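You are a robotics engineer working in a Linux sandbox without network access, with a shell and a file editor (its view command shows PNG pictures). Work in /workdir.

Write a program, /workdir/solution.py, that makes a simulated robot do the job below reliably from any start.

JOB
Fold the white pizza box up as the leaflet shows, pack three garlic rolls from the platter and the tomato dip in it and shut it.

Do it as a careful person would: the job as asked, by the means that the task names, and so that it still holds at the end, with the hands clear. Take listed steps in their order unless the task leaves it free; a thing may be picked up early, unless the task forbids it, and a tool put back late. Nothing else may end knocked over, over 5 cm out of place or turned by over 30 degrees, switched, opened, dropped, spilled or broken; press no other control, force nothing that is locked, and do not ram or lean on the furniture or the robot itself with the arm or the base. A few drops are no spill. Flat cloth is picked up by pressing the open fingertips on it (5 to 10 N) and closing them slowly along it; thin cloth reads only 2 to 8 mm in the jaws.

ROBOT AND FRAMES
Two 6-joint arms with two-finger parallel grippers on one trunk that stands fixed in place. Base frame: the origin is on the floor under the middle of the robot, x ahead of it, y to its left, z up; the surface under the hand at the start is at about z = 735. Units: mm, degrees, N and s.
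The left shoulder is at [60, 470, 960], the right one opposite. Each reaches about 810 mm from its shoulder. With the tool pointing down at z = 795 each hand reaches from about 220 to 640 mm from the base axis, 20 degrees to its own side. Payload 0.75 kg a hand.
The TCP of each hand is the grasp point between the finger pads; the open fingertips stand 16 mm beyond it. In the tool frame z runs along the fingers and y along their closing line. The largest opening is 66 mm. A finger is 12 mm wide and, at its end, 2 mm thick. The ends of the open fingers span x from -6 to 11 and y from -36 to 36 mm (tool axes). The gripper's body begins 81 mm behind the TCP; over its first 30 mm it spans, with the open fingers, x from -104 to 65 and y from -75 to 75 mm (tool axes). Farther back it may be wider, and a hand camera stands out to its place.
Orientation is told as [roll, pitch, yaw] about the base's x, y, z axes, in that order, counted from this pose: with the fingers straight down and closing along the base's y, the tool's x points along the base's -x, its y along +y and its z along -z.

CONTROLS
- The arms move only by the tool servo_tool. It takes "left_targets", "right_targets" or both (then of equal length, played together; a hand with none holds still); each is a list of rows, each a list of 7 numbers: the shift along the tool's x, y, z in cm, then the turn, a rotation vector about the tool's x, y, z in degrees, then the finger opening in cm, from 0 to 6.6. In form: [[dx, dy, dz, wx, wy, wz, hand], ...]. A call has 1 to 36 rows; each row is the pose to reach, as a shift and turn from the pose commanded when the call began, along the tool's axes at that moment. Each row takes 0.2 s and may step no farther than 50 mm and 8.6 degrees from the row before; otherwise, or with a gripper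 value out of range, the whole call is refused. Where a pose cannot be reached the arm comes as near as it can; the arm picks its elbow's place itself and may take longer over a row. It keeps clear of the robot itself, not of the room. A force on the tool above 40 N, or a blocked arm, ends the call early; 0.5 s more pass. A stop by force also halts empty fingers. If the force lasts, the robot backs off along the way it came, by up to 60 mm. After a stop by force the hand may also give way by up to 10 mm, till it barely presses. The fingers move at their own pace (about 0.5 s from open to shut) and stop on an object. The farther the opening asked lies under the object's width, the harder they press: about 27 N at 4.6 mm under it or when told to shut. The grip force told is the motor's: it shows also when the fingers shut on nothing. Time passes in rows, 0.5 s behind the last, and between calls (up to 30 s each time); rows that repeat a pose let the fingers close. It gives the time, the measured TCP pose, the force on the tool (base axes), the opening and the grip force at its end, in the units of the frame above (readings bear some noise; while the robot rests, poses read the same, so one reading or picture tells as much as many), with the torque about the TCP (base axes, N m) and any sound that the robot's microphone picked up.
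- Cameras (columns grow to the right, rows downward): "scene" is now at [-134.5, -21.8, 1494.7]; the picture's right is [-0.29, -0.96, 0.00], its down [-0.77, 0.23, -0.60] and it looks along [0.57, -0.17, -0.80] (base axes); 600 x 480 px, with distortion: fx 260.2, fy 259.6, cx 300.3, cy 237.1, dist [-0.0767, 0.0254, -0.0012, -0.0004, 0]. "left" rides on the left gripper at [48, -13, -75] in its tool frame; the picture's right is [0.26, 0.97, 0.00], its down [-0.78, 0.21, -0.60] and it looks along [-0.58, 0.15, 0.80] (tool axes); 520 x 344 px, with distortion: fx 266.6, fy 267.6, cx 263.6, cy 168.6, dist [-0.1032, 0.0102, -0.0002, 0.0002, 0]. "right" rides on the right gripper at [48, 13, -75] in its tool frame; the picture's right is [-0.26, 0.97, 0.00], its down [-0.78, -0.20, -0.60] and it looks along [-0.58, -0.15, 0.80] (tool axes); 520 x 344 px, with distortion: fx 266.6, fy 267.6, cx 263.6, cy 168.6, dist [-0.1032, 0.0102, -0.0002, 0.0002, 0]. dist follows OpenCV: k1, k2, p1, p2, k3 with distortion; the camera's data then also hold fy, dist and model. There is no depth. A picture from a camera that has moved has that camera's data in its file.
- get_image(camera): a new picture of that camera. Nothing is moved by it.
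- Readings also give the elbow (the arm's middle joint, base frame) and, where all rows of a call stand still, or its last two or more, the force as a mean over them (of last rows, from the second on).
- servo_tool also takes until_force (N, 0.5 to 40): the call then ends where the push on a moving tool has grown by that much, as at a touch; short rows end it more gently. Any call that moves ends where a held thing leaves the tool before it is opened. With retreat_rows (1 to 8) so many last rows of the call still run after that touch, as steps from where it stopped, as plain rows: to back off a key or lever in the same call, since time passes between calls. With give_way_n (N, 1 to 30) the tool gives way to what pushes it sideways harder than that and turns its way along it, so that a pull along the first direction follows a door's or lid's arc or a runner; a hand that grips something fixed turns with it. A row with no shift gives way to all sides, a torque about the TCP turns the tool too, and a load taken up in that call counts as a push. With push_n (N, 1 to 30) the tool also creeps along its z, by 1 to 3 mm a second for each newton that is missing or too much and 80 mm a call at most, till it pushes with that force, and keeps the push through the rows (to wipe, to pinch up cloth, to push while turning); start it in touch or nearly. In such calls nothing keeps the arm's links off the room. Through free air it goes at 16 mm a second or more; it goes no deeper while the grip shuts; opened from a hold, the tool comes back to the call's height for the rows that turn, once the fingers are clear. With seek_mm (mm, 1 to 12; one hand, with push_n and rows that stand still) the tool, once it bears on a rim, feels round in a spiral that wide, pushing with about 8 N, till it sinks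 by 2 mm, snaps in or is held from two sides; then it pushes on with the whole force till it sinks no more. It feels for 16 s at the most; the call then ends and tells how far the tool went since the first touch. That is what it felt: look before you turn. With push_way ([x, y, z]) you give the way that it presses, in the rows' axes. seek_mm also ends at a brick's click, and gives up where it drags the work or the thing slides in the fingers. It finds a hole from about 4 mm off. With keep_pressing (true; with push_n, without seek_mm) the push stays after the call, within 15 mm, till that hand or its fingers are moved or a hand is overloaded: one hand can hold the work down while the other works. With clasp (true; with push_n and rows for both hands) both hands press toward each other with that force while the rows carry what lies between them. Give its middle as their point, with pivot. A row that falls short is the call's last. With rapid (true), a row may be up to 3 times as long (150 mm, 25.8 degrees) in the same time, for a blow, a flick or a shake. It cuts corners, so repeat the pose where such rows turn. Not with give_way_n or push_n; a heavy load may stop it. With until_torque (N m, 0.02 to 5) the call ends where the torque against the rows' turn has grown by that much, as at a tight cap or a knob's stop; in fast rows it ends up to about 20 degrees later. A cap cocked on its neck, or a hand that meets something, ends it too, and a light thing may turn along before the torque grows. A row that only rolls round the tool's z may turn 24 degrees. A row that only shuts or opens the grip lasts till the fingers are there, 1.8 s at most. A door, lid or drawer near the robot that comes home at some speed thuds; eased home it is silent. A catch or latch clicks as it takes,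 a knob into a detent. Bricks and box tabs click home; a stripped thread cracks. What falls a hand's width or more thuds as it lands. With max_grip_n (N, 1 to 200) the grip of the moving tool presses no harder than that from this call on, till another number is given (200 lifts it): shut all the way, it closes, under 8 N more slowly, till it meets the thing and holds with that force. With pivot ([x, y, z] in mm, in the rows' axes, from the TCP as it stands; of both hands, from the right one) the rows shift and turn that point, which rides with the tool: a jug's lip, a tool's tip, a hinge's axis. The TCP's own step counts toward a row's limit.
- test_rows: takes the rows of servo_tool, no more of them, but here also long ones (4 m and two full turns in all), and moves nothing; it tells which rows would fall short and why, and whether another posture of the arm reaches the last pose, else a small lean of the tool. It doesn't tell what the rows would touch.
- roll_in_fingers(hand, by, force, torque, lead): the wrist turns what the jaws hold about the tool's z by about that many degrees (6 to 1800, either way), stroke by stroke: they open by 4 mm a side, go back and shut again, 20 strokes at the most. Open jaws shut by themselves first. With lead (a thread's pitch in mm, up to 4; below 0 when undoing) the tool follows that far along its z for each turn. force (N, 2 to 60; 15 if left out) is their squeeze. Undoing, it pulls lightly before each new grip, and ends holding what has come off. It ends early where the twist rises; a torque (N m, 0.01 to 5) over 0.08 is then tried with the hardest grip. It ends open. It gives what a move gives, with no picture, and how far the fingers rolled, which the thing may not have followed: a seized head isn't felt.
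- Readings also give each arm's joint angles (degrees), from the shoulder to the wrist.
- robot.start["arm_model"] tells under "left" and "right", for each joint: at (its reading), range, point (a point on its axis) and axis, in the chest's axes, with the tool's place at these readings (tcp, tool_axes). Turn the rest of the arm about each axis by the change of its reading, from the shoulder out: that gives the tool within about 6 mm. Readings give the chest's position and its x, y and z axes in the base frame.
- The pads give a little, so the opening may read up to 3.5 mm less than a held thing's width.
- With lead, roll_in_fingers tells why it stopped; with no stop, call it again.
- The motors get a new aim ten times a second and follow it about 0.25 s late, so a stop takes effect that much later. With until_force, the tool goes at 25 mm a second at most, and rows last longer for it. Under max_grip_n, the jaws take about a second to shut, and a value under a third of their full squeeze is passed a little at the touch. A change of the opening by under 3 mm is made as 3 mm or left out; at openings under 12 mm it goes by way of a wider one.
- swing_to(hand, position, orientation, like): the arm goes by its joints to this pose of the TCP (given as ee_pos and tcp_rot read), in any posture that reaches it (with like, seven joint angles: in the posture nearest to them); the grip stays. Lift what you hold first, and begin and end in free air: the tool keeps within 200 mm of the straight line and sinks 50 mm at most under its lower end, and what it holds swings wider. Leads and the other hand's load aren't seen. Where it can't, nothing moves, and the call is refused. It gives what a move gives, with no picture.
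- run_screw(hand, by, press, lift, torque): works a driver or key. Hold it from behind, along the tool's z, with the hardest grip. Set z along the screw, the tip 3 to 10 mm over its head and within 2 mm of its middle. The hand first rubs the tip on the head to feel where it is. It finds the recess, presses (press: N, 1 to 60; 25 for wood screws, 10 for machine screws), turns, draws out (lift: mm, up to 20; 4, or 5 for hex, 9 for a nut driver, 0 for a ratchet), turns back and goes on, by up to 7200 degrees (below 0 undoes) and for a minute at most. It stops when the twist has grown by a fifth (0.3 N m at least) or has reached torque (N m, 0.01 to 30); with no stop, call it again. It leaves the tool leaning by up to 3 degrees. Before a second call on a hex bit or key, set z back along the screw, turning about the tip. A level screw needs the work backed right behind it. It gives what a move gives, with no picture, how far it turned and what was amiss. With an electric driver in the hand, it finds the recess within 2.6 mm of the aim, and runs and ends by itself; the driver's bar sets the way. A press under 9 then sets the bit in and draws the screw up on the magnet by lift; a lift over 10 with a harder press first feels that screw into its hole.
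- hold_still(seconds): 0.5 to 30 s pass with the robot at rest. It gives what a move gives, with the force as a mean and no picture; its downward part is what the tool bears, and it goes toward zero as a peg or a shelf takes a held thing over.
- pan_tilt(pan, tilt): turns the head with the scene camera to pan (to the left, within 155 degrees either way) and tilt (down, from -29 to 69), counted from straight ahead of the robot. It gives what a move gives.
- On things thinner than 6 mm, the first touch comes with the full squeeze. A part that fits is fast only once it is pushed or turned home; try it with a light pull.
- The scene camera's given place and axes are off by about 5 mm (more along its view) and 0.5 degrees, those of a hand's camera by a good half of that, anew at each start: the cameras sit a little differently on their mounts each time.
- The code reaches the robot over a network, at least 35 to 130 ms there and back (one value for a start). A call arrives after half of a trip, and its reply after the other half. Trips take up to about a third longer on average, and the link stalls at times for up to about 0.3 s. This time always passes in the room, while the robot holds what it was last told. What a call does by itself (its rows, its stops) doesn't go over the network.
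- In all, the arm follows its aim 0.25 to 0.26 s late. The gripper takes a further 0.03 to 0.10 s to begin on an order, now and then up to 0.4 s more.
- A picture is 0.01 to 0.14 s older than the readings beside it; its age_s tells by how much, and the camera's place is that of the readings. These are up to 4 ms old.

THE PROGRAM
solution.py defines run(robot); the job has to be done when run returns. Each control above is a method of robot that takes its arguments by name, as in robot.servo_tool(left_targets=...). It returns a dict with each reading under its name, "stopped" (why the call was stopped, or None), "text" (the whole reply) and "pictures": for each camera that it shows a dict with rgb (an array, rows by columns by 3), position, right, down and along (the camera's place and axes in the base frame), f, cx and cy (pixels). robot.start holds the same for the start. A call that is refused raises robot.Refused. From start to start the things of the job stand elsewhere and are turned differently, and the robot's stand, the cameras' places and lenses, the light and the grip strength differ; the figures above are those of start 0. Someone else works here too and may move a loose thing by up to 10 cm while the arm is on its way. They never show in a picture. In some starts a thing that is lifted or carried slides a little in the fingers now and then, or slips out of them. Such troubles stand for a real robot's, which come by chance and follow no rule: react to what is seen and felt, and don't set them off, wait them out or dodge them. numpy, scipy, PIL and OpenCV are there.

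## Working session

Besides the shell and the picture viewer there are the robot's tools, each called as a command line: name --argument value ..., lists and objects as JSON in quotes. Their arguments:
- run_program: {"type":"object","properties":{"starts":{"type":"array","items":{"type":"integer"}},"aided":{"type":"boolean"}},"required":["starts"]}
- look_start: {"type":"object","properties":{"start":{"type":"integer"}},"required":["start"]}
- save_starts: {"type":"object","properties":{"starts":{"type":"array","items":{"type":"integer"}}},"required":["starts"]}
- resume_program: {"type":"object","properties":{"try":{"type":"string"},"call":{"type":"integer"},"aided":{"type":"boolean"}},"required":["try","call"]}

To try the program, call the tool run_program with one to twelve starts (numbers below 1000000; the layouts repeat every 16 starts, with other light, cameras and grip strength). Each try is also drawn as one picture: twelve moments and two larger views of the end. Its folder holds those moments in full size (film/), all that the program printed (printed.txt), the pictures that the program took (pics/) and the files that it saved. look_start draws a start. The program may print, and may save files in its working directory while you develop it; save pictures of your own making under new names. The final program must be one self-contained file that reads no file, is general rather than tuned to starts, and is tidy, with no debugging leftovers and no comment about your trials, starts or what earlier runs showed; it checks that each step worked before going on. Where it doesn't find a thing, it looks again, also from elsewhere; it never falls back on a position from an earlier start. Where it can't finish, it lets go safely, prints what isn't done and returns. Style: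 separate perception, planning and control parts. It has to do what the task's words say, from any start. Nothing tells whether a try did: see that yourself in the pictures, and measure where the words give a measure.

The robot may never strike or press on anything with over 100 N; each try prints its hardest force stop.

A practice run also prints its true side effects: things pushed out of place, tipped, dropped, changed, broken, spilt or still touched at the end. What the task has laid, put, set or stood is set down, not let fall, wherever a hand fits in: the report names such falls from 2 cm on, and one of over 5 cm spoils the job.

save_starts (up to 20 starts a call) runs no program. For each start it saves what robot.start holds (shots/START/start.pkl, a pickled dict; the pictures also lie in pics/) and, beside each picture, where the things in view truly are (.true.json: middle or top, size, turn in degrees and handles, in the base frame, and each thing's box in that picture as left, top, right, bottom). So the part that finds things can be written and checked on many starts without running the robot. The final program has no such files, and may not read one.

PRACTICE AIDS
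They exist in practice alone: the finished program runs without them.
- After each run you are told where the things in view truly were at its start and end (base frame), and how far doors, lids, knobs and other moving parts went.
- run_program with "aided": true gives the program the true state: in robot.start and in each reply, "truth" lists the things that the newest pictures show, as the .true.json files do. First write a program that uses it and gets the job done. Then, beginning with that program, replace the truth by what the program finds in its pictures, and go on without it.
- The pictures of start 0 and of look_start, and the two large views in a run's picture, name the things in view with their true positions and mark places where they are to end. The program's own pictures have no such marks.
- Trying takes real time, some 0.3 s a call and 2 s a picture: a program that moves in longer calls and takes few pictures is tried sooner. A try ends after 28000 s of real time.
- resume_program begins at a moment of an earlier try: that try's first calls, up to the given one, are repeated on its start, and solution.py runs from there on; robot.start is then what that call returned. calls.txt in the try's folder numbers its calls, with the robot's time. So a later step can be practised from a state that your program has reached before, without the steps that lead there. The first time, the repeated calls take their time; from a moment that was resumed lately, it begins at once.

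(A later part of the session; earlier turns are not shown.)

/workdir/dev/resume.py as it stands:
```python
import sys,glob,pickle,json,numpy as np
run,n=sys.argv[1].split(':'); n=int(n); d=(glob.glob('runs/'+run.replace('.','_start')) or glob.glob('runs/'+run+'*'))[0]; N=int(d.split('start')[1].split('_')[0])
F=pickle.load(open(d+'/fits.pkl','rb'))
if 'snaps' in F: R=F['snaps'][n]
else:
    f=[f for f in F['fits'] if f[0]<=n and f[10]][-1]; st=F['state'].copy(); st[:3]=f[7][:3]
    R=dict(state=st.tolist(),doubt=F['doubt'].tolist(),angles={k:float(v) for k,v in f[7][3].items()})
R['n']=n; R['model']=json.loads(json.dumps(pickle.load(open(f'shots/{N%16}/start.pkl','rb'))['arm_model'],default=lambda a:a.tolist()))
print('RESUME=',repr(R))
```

```bash
cd /workdir; wc -l src/*.py; cat mk.sh
```

```text
   85 src/a_geom.py
   99 src/b_model.py
  351 src/c_vision.py
   54 src/c_wares.py
  128 src/e_track.py
  263 src/f_plan.py
  220 src/g_arm.py
  645 src/h_job.py
 1845 total
# sh mk.sh START|RUN:CALL|- xN : solution.py = src + harness + experiment, then a dry run
s=$1; shift; cat src/*.py dev/harness.py $(for x in "$@"; do echo dev/$x.py; done) > solution.py
case $s in *:*) python3 dev/resume.py $s >> solution.py;; esac
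[ "$s" = "-" ] || python3 dev/dry2.py $s
```

```bash
cd /workdir; cat src/h_job.py
```

```text
# ----------------------------------------------------------------------------------------------
# Control: the hands' skills
# ----------------------------------------------------------------------------------------------

class Failed(Exception):
    """A step could not be done."""


class Hands:
    """What all steps share: moving, holding down, looking, and bringing the box to a bench."""

    def __init__(self, robot, start):
        self.motion = Motion(robot, start)
        self.left, self.right = (self.motion.arms[name] for name in HANDS)
        self.tracker = Tracker(robot, self.motion.arms)
        self.play, self.move, self.insist, self.settle = self.motion.play, self.motion.move, self.motion.insist, self.motion.settle

    @property
    def box(self):
        return self.tracker.box

    def note(self, *words, **more):
        pass

    def rise(self, arm, height, opening=None):
        pose = arm.goal
        eased = [pose.but(force=pose.force / 2), pose.but(force=(0, 0, 0))] * bool(pose.force.any())
        self.insist(arm, [*eased, pose.but(UP * 8, force=(0, 0, 0)), pose.but(UP * height, opening, (0, 0, 0))], step=25)
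        self.tracker.expect(None, 4 * len(eased), len(eased))

    def park(self, arm):
        self.insist(arm, [PARKED[arm.name]])

    def press_down(self, arm, pose, force):
        """Hold the work down at `pose`, coming from above."""
        self.move(arm, [pose.but(UP * 90), pose.but(UP * 20)], max_grip_n=200)
        for attempt in range(3):
            if attempt:
                self.insist(arm, [pose.but(UP * 20)], hold=1)
            arm.anchor()
            self.move(arm, [pose, pose.but(force=-UP * force / 2)], step=10, hold=1)
            self.move(arm, [arm.pose.but(opening=pose.opening, force=-UP * force)])
            if arm.force[2] > force / 2:
                break
        self.tracker.expect(None, 3, 1)
        self.note("hold", arm=arm)

    def inspect(self, arm, pose, creases=None, reach=0, otherwise=None):
        self.insist(arm, [pose], hold=1, swing=8)
        seen = self.tracker.look(arm.name, creases, reach, otherwise)
        self.note("inspect")
        return seen

    def locate(self, y=20.0, creases=None, heading=0.0, pitch=-15.0, otherwise=None):
        """Look down on the box with the left hand's camera; failing that from elsewhere, and after a search of the table."""
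        for attempt, (turned, height) in enumerate(((0, 150), (-30, 190), (0, 170), (-45, 210))):
            box = self.box
            if attempt == 2:
                self.park(self.left)
                self.tracker.find()
                self.note("find")
                box = self.box
            pose = watching(box.world((0, y, 0)), box.yaw + heading + turned, height, pitch)
            if self.inspect(self.left, pose, creases, 27 + 15 * attempt, otherwise):
                return
            self.tracker.expect(None, 10, 3)
        raise Failed("the box is not seen where and as it should be")

    def survey(self, start):
        """Find the blank, and learn each arm's errors from two views of it."""
        for name in HANDS:
            self.tracker.see_fingers(name, start["pictures"][name])
        self.tracker.expect(Box(*TRAY_BENCH[:2], 22))
        if not self.tracker.find(168, start["pictures"]["scene"]):
            self.play(**{name: [PARKED[name]] for name in HANDS})
            if not self.tracker.find(224):
                raise Failed("the blank was not found")
        self.note("scene")
        for heading, height in ((-50, 190), (-5, 130)):
            if not self.inspect(self.left, watching(self.box.world((0, 70, 0)), self.box.yaw / 2 + heading, height), reach=64):
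                self.tracker.expect(None, 10, 3)
                self.locate(70, heading=heading - self.box.yaw / 2)
        self.park(self.left)
        for heading, height in ((20, 170), (65, 110)):
            pose = watching(self.box.world((0, -220, 0)), heading, height, 5)
            if not self.inspect(self.right, pose, reach=72) and self.tracker.find():
                self.inspect(self.right, pose, reach=72)

    def slide(self, bench):
        """Slide the flat blank over the table, one hand pressed on its floor and one on its lid."""
        arms, goal = (self.left, self.right), Box(*bench)

        def hands(at, height=0.0):
            return on_floor(at, height), on_lid(at, height)

        def together(*stages, **options):
            return self.play(**{name: list(poses) for name, poses in zip(HANDS, zip(*stages))}, **options)

        def dragging(at):
            ways = [b.place - a.place for a, b in zip(hands(self.box), hands(goal))]
            return [pose.but(force=6 * way / max(np.linalg.norm(way), 10) - UP * 16) for pose, way in zip(hands(at), ways)]

        for _ in range(5):
            if is_at(self.box, bench, 10):
                break
            together([pose.but(opening=WIDE) for pose in hands(self.box, 100)], hold=1)
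            seen = [self.tracker.look(name, reach=36) for name in HANDS]
            self.note("over blank")
            if not any(seen):
                self.park(self.right)
                self.tracker.expect(None, 40, 10)
                self.locate(40, heading=-40)
                continue
            at = aim = self.box
            together(hands(at, 20))
            for arm in arms:
                arm.anchor()
            together(hands(at), [pose.but(force=-UP * 16) for pose in hands(at)], step=10, hold=1)
            spots = [at.local(arm.pose.tip()) for arm in arms]
            for _ in range(4):
                last, aim = aim, Box(aim.x + goal.x - at.x, aim.y + goal.y - at.y, aim.yaw + goal.yaw - at.yaw)
                count = max(a.steps_to(b, 7, 2.5) for a, b in zip(hands(last), hands(aim)))
                went = together(*(dragging(each) for each in [last, *between(last, aim, count)]), hold=1)
                at = box_under(spots, [arm.pose.tip() for arm in arms])
                self.note("dragged %.0f %.0f %.0f" % (at.x, at.y, at.yaw))
                self.note("dragged", arm=self.right)
                if not went or is_at(at, bench, 6) or max(np.linalg.norm(arm.force) for arm in arms) > 34:
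                    break
            stands = [arm.pose.but(opening=40) for arm in arms]
            together(stands, [pose.but(UP * 100) for pose in stands])
            self.tracker.expect(at, 12, 6)
            self.park(self.right)
            self.locate(40, heading=-40)
        self.park(self.right)
        if not is_at(self.box, bench, 30):
            raise Failed("the blank could not be slid within reach")

    def carry(self, bench):
        """Take the tray by its near side wall and draw it to a bench."""
        arm = self.left
        for _ in range(4):
            self.locate(-20, pitch=-10)
            box = self.box
            if is_at(box, bench, 16):
                return
            goal = Box(*bench, box.angles)
            self.move(arm, [astride_side(box, 46, 110), astride_side(box, 46, 50)], swing=8)
            self.settle(arm, astride_side(box, 46, 42), 2.0, 1)
            self.move(arm, [astride_side(box, opening) for opening in (46, 20, 0)], step=14, hold=3, max_grip_n=200)
            self.note("pinch")
            way = [box, *between(box, goal, astride_side(box, 0).steps_to(astride_side(goal, 0), 16, 4))]
            if not self.move(arm, [astride_side(at, 0, 6) for at in way] + [astride_side(goal, 0, -2)], hold=1, carrying=True):
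                goal = min(way, key=lambda at: np.linalg.norm(astride_side(at, 0).place - arm.pose.place))
            self.note("carried")
            self.insist(arm, [astride_side(goal, *row) for row in ((20, 0), (46, 0), (46, 50), (WIDE, 110))], step=20)
            self.tracker.expect(goal, 8, 3)
        raise Failed("the box could not be brought within reach")

    def let_go(self):
        for arm in (self.left, self.right):
            self.move(arm, [arm.goal.but(opening=WIDE, force=(0, 0, 0))], hold=2)
            self.rise(arm, max(TABLE + 200 - arm.goal.tip()[2], 10))


class Folder(Hands):
    """The folds. A crease springs back by a good third, so each is bent well past where it is to stay."""

    def stroke(self, name):
        """Bend a crease further with one hand: one fingertip holds the parent down, the other takes the free edge."""
        arm, angle = self.left, self.box.angles[name]
        crease = Crease(self.box, name)
        reach = crease.length * cos_sin(angle)[0] + CARD / 2 * cos_sin(angle)[1]
        inset = 6.0 if name == "inner" else min(WIDE - reach - 5, 12)
        wide = min(WIDE, reach + inset + 9)
        level = -np.degrees(CARD / wide) if angle < 12 else 0.0
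        low, closing = crease.length * cos_sin(angle)[1] + 12, angle > 24 and "wing" not in name
        self.move(arm, [crease.pose(inset, level, wide, low + 4)], step=15)
        self.settle(arm, crease.pose(inset, level, wide, low), 2.0, 1)
        arm.anchor()
        press = 23.0
        self.move(arm, [crease.pose(inset, level, wide, height, -UP * force)
                        for height, force in ((16, 0), (6, 0), (0, 0), (0, 7), (0, press))], step=8, hold=1)
        self.note("down", crease, inset)
        crease.stand_at(arm.pose.tip(crease.inner), inset)

        def hold(lean, opening, squeeze=0.0, pull=2.0, share=1.0):
            force = -UP * press * share - crease.out * pull
            least = crease.upright_at(inset, lean) - 2 if closing and squeeze else 0
            return crease.pose(inset, lean, opening, 0, force).but(opening=max(opening - squeeze, least))

        def pressing(poses, **options):
            nonlocal press
            went = self.move(arm, poses, **options)
            press = float(np.clip(press + 0.7 * (27 - np.linalg.norm(arm.force)), 14, 32)) if went else 20.0
            return went

        def lift(leans, swing):
            for lean in leans:
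                went = pressing([hold(lean, arm.reading.opening, 14)], swing=swing)
                self.note("lean %d p%d" % (lean, press), crease, inset)
                if not went or arm.grip < 3.5:
                    break
            return lean

        pressing([hold(level, reach + inset, 14, 0)], hold=4, max_grip_n=9 if angle < 3 else 13)
        self.note("squeeze", crease, inset)
        if name == "inner":
            pressing([hold(level + 2, arm.reading.opening, 14)], swing=1, hold=1, max_grip_n=12)
            lean = lift(np.linspace(0, 36 - angle, 4)[1:], 1.8)
        elif angle < 3:
            pressing([hold(level + 2, arm.reading.opening, 14)], swing=1, hold=1, max_grip_n=15)
            lean = lift((12, 20, 28), 1.5)
        else:
            lean = lift((18, 36, 52), 3)
        reached, shut = angle + lean + 3, crease.upright_at(inset, lean)
        if closing and not self.motion.stopped and arm.reading.opening > shut + 3:
            pressing([hold(lean, opening) for opening in np.linspace(arm.reading.opening, shut, 8)[1:]], hold=2)
            self.note("close", crease, inset)
            reached = 97 if arm.reading.opening < shut + 6 else reached
        easing = zip(np.linspace(arm.reading.opening, WIDE, 7), np.linspace(0.8, 0.4, 7))
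        self.insist(arm, [hold(lean, opening, pull=0, share=share) for opening, share in easing], step=20)
        self.insist(arm, [hold(0, WIDE, pull=0, share=0.3), crease.pose(inset, 0, WIDE, 25), crease.pose(inset, 0, WIDE, 70)], step=20)
        self.tracker.expect(self.box.but({name: max(angle, set_after(reached))}), 8, 2)

    def keep_near(self, within):
        """Strokes make the box creep: bring it back to its bench where it has strayed."""
        locked = self.box.angles["front"] > 80
        if not is_at(self.box, LID_BENCH if locked else TRAY_BENCH, within):
            self.rise(self.left, 50)
            self.carry(LID_BENCH) if locked else self.slide(TRAY_BENCH)

    def ease_up(self, name, goal):
        """Work a flat panel up, stroke by stroke, till it stays at `goal` or more."""
        for _ in range(8):
            if self.box.angles[name] >= goal:
                self.rise(self.left, 40)
                return
            self.keep_near(40)
            crease = Crease(self.box, name)
            if np.linalg.norm(self.left.goal.tip() - crease.pose(6, 0, WIDE, 70).tip()) > 25:
                self.move(self.left, [crease.pose(6, 0, WIDE, 110), crease.pose(6, 0, WIDE, 60)], hold=1, swing=8)
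                self.tracker.look("left")
                self.note("hover " + name)
            self.stroke(name)
            seen = self.tracker.look("left", {name: 12}, 20)
            self.note("set")
            if not seen:
                self.rise(self.left, 50)
                self.locate(0.7 * PANELS[name].hinge[1], {name: 15}, -50, -5)
        raise Failed(f"the {name} would not bend")

    def press_over(self, name, firmly):
        """Push a side wall or a wing that has been eased up right over, so that it springs back to upright."""
        arm, box = self.left, self.box
        start, side = box.angles[name], "side" in name
        first = outside_of(box, name, start, gap=9)
        self.insist(arm, [arm.goal.but(UP * max(TABLE + 115 - arm.goal.tip()[2], 0)), first.but(UP * (TABLE + 115 - first.tip()[2])),
                          first.but(UP * 25)], swing=8)
        self.settle(arm, first, 2.0, 1)
        if np.linalg.norm(first.tip() - arm.pose.tip()) > 14:
            self.rise(arm, 60)
            return
        self.move(arm, [outside_of(box, name, angle, 5) for angle in np.linspace(start, 140, 15)], step=8, swing=4)
        self.note("push")
        stages = ((152, 15), (159, 19), (163, 23))[:2 + firmly] if side else ((152, 6), (161, 8), (165, 10), (168, 10), (171, 11))
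        for angle, force in stages:
            self.move(arm, [outside_of(box, name, angle, force)], step=6, hold=1)
            self.note("press")
            if np.linalg.norm(arm.force) > (26 if side else 12):
                break
        if not side:
            self.move(arm, [arm.goal] * 8)
        back = [outside_of(box, name, angle, force * (1.0 if side else 0.4))
                for angle, force in ((154, 12), (145, 6), (130, 3), (115, 2), (100, 1), (88, 0))]
        clear = outside_of(box, name, 88, gap=6)
        self.insist(arm, [*back, clear, clear.but(UP * 70)], step=12)
        ears = {ear: -42 for ear, panel in PANELS.items() if panel.parent == name}
        self.tracker.expect(box.but({name: 89 if side else 98, **ears}), 4, 1.5)

    def stand_up(self, names, eased, upright, hold_at, view):
        """Fold two side walls or two wings upright."""
        ears = {ear: 12 for ear, panel in PANELS.items() if panel.parent in names}
        for attempt in range(4):
            for name in names:
                if self.box.angles[name] < eased - 4:
                    self.ease_up(name, eased)
            todo = [name for name in names[::-1] if self.box.angles[name] < upright]
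            if not todo:
                return
            self.keep_near(20 if attempt else 32)
< truncated lines 293-355 >
...k, step=14)
        self.rise(arm, 50)
        self.tracker.expect(self.box.but({"front": 50, "top": 47, "inner": self.box.angles["inner"] + 4}), 2, 1)

    def roll_inner_wall(self):
        arm, path = self.left, roll_path(self.box)
        self.move(arm, [path[0].but(UP * 50), path[0].but(UP * 12)])
        self.settle(arm, path[0], 2.0, 2)
        for pose in path[1:]:
            self.move(arm, [pose], step=8, swing=4, max_grip_n=200)
            self.note("roll")

    def pinch_home(self, locked):
        """Pinch the foot of the double wall shut, and drag its inner wall down, till the tabs are `locked`."""
        arm, box = self.left, self.box
        for height in (0, -3):
            for thickness, opening in ((26, 26), (21, 19), (16, 10), (11, 0), (10, 0)):
                self.move(arm, [astride_front(box, thickness, opening, height)], hold=3, max_grip_n=200)
                self.note("shut")
            if not locked() and arm.reading.opening < 12:
                self.move(arm, [arm.pose.but(opening=0, force=-UP * force) for force in (0, 0, 10, 20, 28)], hold=3, max_grip_n=16)
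                self.note("sink")
            if locked():
                break
        self.insist(arm, [astride_front(box, 10, 30)], hold=2, max_grip_n=200)
        self.rise(arm, 110, WIDE)

    def fold_front(self):
        creases, home = {"front": 18, "top": 15, "inner": 10}, {"front": 90, "top": 91, "inner": 89}
        heard = self.motion.clicks

        def locked():
            return self.motion.clicks >= heard + 2

        self.locate(110, {"inner": 6}, -20, -20)
        self.press_down(self.right, from_behind(self.box, -47), 26)
        self.tracker.look("left")
        for _ in range(5):
            if self.box.angles["top"] < 25:
                self.scoop_front()
                self.locate(100, creases, -20, -20)
                continue
            if self.box.angles["front"] < 80:
                self.roll_inner_wall()
                self.pinch_home(locked)
            else:
                self.press_down(self.left, on_front_wall(self.box), 28)
                self.rise(self.left, 70, WIDE)
            if locked():
                break
            self.tracker.expect(self.box.but({"front": 52, "top": 48, "inner": 55}), 3, 1)
            self.locate(80, {name: 5 for name in creases}, -20, -25, home)
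        if not locked() and self.box.angles["front"] < 85:
            raise Failed("the tabs of the inner wall did not click in")
        self.rise(self.right, 110)
        self.park(self.right)
        self.tracker.expect(self.box.but({**home, **{name: 90 for name in PANELS if "side" in name or "front ear" in name}}), 3, 1)

    def raise_back(self):
        """Lift the lid by its flap, get under it, and push it up till the back wall stands; it sinks back part way."""
        arm = self.right
        for _ in range(3):
            self.press_down(self.left, on_front_wall(self.box), 22)
            if self.box.angles["back"] < 11:
                self.lift_lid()
            box, away = self.box, -self.box.axes[:, 1]

            def under(back, lid, lean, gap, force=0.0):
                return behind_lid(box, back, lid, 141, lean, gap, force, WIDE)

            first = under(12, 0, 52, 14)
            self.move(arm, [first.but(away * 50 + UP * 110), first.but(away * 50 + UP * 10), first])
            self.note("under", arm=arm)
            self.move(arm, [under(*row, 1.5) for row in ((20, 4, 52, 10), (35, 8, 53, 6), (50, 9, 55, 2), (62, 10, 58, 0),
                                                        (75, 10, 61, 0), (88, 11, 64, 0), (90, 17, 64, 0))], step=14, hold=8)
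            self.note("up", arm=arm)
            down = [under(*row) for row in ((75, 10, 61, 0), (60, 9, 58, 0), (45, 5, 55, 6), (34, 0, 52, 14))]
            self.insist(arm, [*down, down[-1].but(away * 80 + UP * 20)], step=22)
            self.rise(self.left, 90, WIDE)
            self.tracker.expect(box.but({"back": 37, "flap": box.angles["flap"] - 7}), 4, 2)
            self.park(arm)
            self.locate(-90, {"back": 14, "flap": 8}, -40, -5)
            if self.box.angles["back"] > 24:
                return
        raise Failed("the back wall would not rise")

    def lift_lid(self):
        arm = self.right
        self.move(arm, [astride_flap(self.box, 0, 46, height) for height in (120, 50)], hold=1)
        self.tracker.look("right")
        self.note("over flap", arm=arm)
        box = self.box
        self.settle(arm, astride_flap(box, 0, 46, 38), 2.0, 1)
        self.move(arm, [astride_flap(box, 0, opening) for opening in (46, 20, 0)], step=14, hold=3, max_grip_n=12)
        self.note("pinch", arm=arm)
        if self.move(arm, [astride_flap(box, raised, 0) for raised in np.linspace(0, 60, 16)], hold=3, carrying=True):
            self.note("lifted", arm=arm)
            self.move(arm, [astride_flap(box, raised, 0) for raised in np.linspace(54, 19, 8)], carrying=True)
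        held = arm.goal
        self.insist(arm, [held.but(opening=30), held.but(opening=46), held.but(-held.axes[:, 2] * 50, 46)], max_grip_n=200)
        self.note("let", arm=arm)

    def lower_lid(self):
        """Push the lid over till its wings are in, and leave it to the left hand."""
        left, right, box = self.left, self.right, self.box
        ahead = box.axes[:, 1]
        self.press_down(left, on_front_wall(box), 22)
        approach, over, low = lowering_path(box)
        self.move(right, approach, max_grip_n=200)
        self.note("behind", arm=right)
        self.move(right, over, step=12, hold=1)
        self.note("over", arm=right)
        held = left.goal.but(force=(0, 0, 0))
        self.insist(left, [held.but(force=-UP * 8), held, held.but(ahead * 40 + UP * 12), held.but(ahead * 90 + UP * 60, WIDE)], step=20)
        self.move(right, [low], step=8, hold=1)
        self.note("low", arm=right)
        flap = box.angles["flap"]
        above = astride_flap_crease(box, 29, flap, gap=6)
        self.move(left, [above.but(UP * 70 + ahead * 30), above.but(UP * 30)])
        self.settle(left, above.but(UP * 20), 1.5, 1)
        self.move(left, [above, astride_flap_crease(box, 24, flap, gap=4)], step=8, hold=1)
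        self.note("astride")

    def tuck_flap(self):
        """With the right hand as a stop behind the box, fold the flap in behind the front wall and press the lid flush."""
        left, right, box = self.left, self.right, self.box
        ahead, stop = box.axes[:, 1], behind_back_wall(box)
        self.move(right, [right.goal.but(UP * 12 - ahead * 10, force=(0, 0, 0)), stop.but(UP * 35 - ahead * 20), stop.but(-ahead * 12)], step=14)
        self.settle(right, stop, 1.0, 1)
        self.note("stop", arm=right)
        self.move(left, [astride_flap_crease(box, 24, flap, push=max(flap - 50, 0) / 20)
                         for flap in np.linspace(box.angles["flap"], 113, 13)[1:]], step=6, swing=4, hold=1, max_grip_n=200)
        self.note("flap")
        for ajar in (18, 12):
            self.move(left, [astride_flap_crease(box, ajar, 113, push=3)], step=6, hold=1)
            self.note("tuck")
        rear = left.goal.tip(-1)
        self.move(left, [Pose.at_tip(rear, leaning(box, lean), opening, -1, -UP * 2) for lean, opening in ((16, 54), (6, 58))], step=6, swing=4)
        self.note("open")
        self.move(left, [on_shut_lid(box, 16, 2), on_shut_lid(box, 8, 3)], step=6, swing=4, until_force=14)
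        self.note("press")
        if not self.motion.stopped:
            self.move(left, [on_shut_lid(box, 0, 8)], step=4, hold=10)
        self.note("press")
        self.rise(left, 100, WIDE)
        self.insist(right, [stop.but(UP * 20 - ahead * 30), stop.but(UP * 130 - ahead * 90)], step=20)
        self.park(right)

    def shut(self):
        for _ in range(3):
            self.lower_lid()
            self.tuck_flap()
            self.tracker.expect(self.box.but({"back": 89, "lid": 91, "flap": 89}), 4, 2)
            self.locate(0, {"lid": 5, "back": 3}, -40, -10, {"lid": 58, "flap": 55})
            if self.box.angles["back"] + self.box.angles["lid"] > 174:
                return
        raise Failed("the lid would not stay shut")


class Packer(Folder):
    """The packing."""

    def inventory(self):
        """From above the box: the food in it, in its frame, and the food elsewhere within reach."""
        arm = self.right
        self.insist(arm, [over_slot(self.box, (20, 0, 150), 14, 150, WIDE)], hold=1, swing=8, max_grip_n=200)
        if not self.tracker.look("right", reach=18):
            self.park(arm)
            self.carry(PACK_BENCH)
            self.park(self.left)
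        self.note("over box", arm=arm)
        view, box = self.tracker.view("scene"), self.box
        inside = {food: [box.local(place) for place in find_food(view, food, box.world((0, 0, 0)), 66, CARD)] for food in (ROLL, DIP)}
        return inside, {food: self.loose(view, food, vec(500, -250), 330) for food in (ROLL, DIP)}

    def loose(self, view, food, centre, reach):
        """The food of a kind that a view shows outside the box and within the right arm's reach."""
        def outside(place):
            x, y, _ = self.box.local(place)
            return (abs(x) > 95 or not -150 < y < 95) and 200 < np.linalg.norm((place - SHOULDER["right"])[:2]) < 760 and place[0] > 215
        return [place for place in find_food(view, food, centre, reach) if outside(place)]

    def sweep(self, food):
        """Search the table with the right hand's camera."""
        for x, y in ((420, -250), (600, -250), (580, -430), (380, -430), (560, -60)):
            point = vec(x, y, TABLE)
            way = point - SHOULDER["right"]
            self.insist(self.right, [watching(point, np.degrees(np.arctan2(way[1], way[0])), 230, -10)], hold=1, swing=8)
            found = self.loose(self.tracker.view("right"), food, point, 180)
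            if found:
                return found
        raise Failed(f"no further {food.name} was found")

    def pick(self, food, place):
        """Close in on a piece of food, picture by picture, and take it gently. Gives where it stood, or None."""
        arm = self.right
        self.move(arm, [over_food(place, 170, WIDE)], swing=8)
        height = 110
        for _ in range(5):
            self.move(arm, [over_food(place, height, WIDE)], hold=1)
            view = self.tracker.view("right")
            found = self.loose(view, food, place, 130)
            if not found:
                if height == 110:
                    return None
                height = 110
                continue
            nearest = min(found, key=lambda other: np.linalg.norm(other - place))
            ground = ground_under(view, nearest)
            pixel = view.project(nearest + UP * food.height)
            nearest = view.at_height(pixel, TABLE + ground + food.height)[0] - UP * food.height
            moved, place = np.linalg.norm(nearest - place), nearest
            self.note("food %s moved %.0f" % (place.round(), moved), arm=arm)
            if height < 110 and moved < 14:
                break
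            height = 45 if moved < 40 else 110
        else:
            return None
        self.settle(arm, over_food(place, 30, WIDE), 1.5, 2)
        self.move(arm, [over_food(place, 0, WIDE)], step=10, hold=1)
        self.move(arm, [over_food(place, 0, 0)], hold=6, max_grip_n=3)
        self.note("grip", arm=arm)
        if 30 < arm.reading.opening < 54 and self.move(arm, [over_food(place, 72, 0)], step=18, carrying=True):
            return place
        self.insist(arm, [arm.goal.but(opening=WIDE)], hold=2)
        return None

    def put(self, slot, pitch):
        """Set the food that the right hand holds down in the box."""
        arm = self.right
        if self.move(arm, [over_slot(self.box, slot, pitch, 76, 0)], step=22, hold=1, carrying=True) and arm.reading.opening > 25:
            seen = self.tracker.look("right", reach=18) or self.tracker.look("scene", reach=18) or self.tracker.find()
            self.note("over slot", arm=arm)
            box = self.box
            if seen:
                self.settle(arm, over_slot(box, slot, pitch, 60, 0), 1.5, 2)
            self.move(arm, [over_slot(box, slot, pitch, -1, 0)], step=8, hold=1, carrying=True)
            self.note("down", arm=arm)
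        released = arm.goal.but(UP, max(arm.reading.opening, 40) + 8)
        self.insist(arm, [released] * 3 + [released.but(UP * 60), released.but(UP * 100, WIDE)], step=15)
        self.tracker.expect(None, 4, 2)

    def pack(self):
        self.park(self.left)
        missed = []
        for _ in range(12):
            inside, outside = self.inventory()
            self.note("inside %s outside %s" % ([np.round(p[:2]).tolist() for f in inside for p in inside[f]], [len(outside[f]) for f in outside]))
            food = ROLL if len(inside[ROLL]) < 3 else None if inside[DIP] else DIP
            if food is None:
                self.park(self.right)
                return
            places = [place for place in outside[food] if all(np.linalg.norm(place - other) > 20 for other in missed)] or self.sweep(food)
            guess = max(places[:3 - len(inside[ROLL])] or places[:1], key=lambda place: place[0])
            place = self.pick(food, guess)
            if place is None:
                missed.append(guess)
                self.rise(self.right, 90)
            else:
                pitch = pitch_for(place)
                self.put(free_slot(inside[ROLL] + inside[DIP]), max(pitch - 16, min(pitch + 8, 12)))
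        raise Failed("the food could not all be packed")


# ----------------------------------------------------------------------------------------------
# The job
# ----------------------------------------------------------------------------------------------

def steps_of(worker, start):
    return [("find the blank", lambda: worker.survey(start)),
            ("slide it within reach", lambda: worker.slide(TRAY_BENCH)),
            ("fold the sides up", worker.fold_sides),
            ("fold the ears in", worker.fold_ears),
            ("fold the front wall and lock the inner wall", worker.fold_front),
            ("crease the wings and the flap", lambda: (worker.carry(LID_BENCH), worker.fold_wings_and_flap())),
            ("raise the back wall and the lid", lambda: (worker.carry(SHUT_BENCH), worker.raise_back())),
            ("pack the rolls and the dip", lambda: (worker.carry(PACK_BENCH), worker.pack())),
            ("shut the lid", lambda: (worker.carry(SHUT_BENCH), worker.shut()))]


def run(robot):
    worker = Packer(robot, robot.start)
    steps = steps_of(worker, robot.start)
    for index, (_, step) in enumerate(steps):
        try:
            step()
        except (Failed, robot.Refused) as problem:
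            worker.let_go()
            print(f"Stopped: {problem}. Not done: {'; '.join(name for name, _ in steps[index:])}.")
            return
    print("The box is folded, packed and shut.")
```

```bash
cd /workdir; sed -n 280,362p src/h_job.py
```

```text
        self.tracker.expect(box.but({name: 89 if side else 98, **ears}), 4, 1.5)

    def stand_up(self, names, eased, upright, hold_at, view):
        """Fold two side walls or two wings upright."""
        ears = {ear: 12 for ear, panel in PANELS.items() if panel.parent in names}
        for attempt in range(4):
            for name in names:
                if self.box.angles[name] < eased - 4:
                    self.ease_up(name, eased)
            todo = [name for name in names[::-1] if self.box.angles[name] < upright]
            if not todo:
                return
            self.keep_near(20 if attempt else 32)
            self.locate(hold_at / 2, None, *view)
            self.press_down(self.right, from_behind(self.box, hold_at), 25)
            self.tracker.look("left")
            for name in todo:
                self.press_over(name, self.box.angles[name] > 70)
            self.rise(self.right, 110)
            self.park(self.right)
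            self.locate(PANELS[names[0]].hinge[1], {**{name: 25 for name in todo}, **ears}, view[0] / 2, -27)
        if min(self.box.angles[name] for name in names) < 80:
            raise Failed(f"the {names[0]} and the {names[1]} would not stay up")

    def fold_sides(self):
        self.stand_up(("near side", "far side"), 37, 82, -50, (-50, -5))

    def fold_wings_and_flap(self):
        self.stand_up(("near wing", "far wing"), 27, 88, -308, (-70, 10))
        self.ease_up("flap", 44)

    def turn_ear(self, name):
        """Take an ear between the fingers, turn it well past square, and on the way back set its side wall upright."""
        arm, box = self.left, self.box
        side, start = PANELS[name].parent, box.angles[name]
        stand = box.angles[side] - 4

        def at(*values, **more):
            return astride_ear(box, name, *values, **more)

        self.move(arm, [at(start, 46, 90, stand), at(start, 46, 45, stand)], swing=8)
        self.settle(arm, at(start, 46, 38, stand), 2.0, 1)
        self.move(arm, [at(start, 46, 0, stand), at(start, 25), at(start, 4)], step=12, hold=2, max_grip_n=200)
        self.note("fork")
        self.move(arm, [at(angle, 4, lead=angle / 20) for angle in np.linspace(start, 166, 29)[1:]], swing=8.2, hold=6)
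        self.note("ear")
        self.move(arm, [at(angle, 4, lead=(angle - 90) / 9) for angle in np.linspace(159, 90, 11)]
                  + [at(90, 0)] * 3 + [at(90, 0, stand=angle) for angle in (89, 93, 96, 96)], swing=8.2)
        self.note("square")
        self.insist(arm, [at(90, 26, stand=94)] * 2 + [at(88, 26, 50, 90), at(88, WIDE, 70)], swing=8.2)
        self.tracker.expect(box.but({name: 86, side: 89}), 4, 2)

    def fold_ears(self):
        """The inner wall is eased first: once the ears are in, the hand has no room to start it."""
        self.ease_up("inner", 7)
        self.press_down(self.right, on_lid(self.box, y=-266), 24)
        self.locate(pitch=-25)
        for name in ("far back ear", "near back ear", "near front ear", "far front ear"):
            for _ in range(3):
                self.turn_ear(name)
                self.locate(PANELS[name].hinge[1] / 2, {name: 45, PANELS[name].parent: 4}, pitch=-25)
                if self.box.angles[name] > 77:
                    break
            if self.box.angles[name] < 70:
                raise Failed(f"the {name} would not stay in")
        self.rise(self.right, 90)

    def scoop_front(self):
        arm = self.left
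        entry, over, back = scoop_path(self.box)
        self.move(arm, [entry[0].but(UP * 70), entry[0].but(UP * 12)])
        self.settle(arm, entry[0], 1.5, 2)
        for pose in entry[1:] + over:
            self.move(arm, [pose], step=6, swing=4)
            self.note("scoop")
        self.insist(arm, back, step=14)
        self.rise(arm, 50)
        self.tracker.expect(self.box.but({"front": 50, "top": 47, "inner": self.box.angles["inner"] + 4}), 2, 1)

    def roll_inner_wall(self):
        arm, path = self.left, roll_path(self.box)
        self.move(arm, [path[0].but(UP * 50), path[0].but(UP * 12)])
        self.settle(arm, path[0], 2.0, 2)
```

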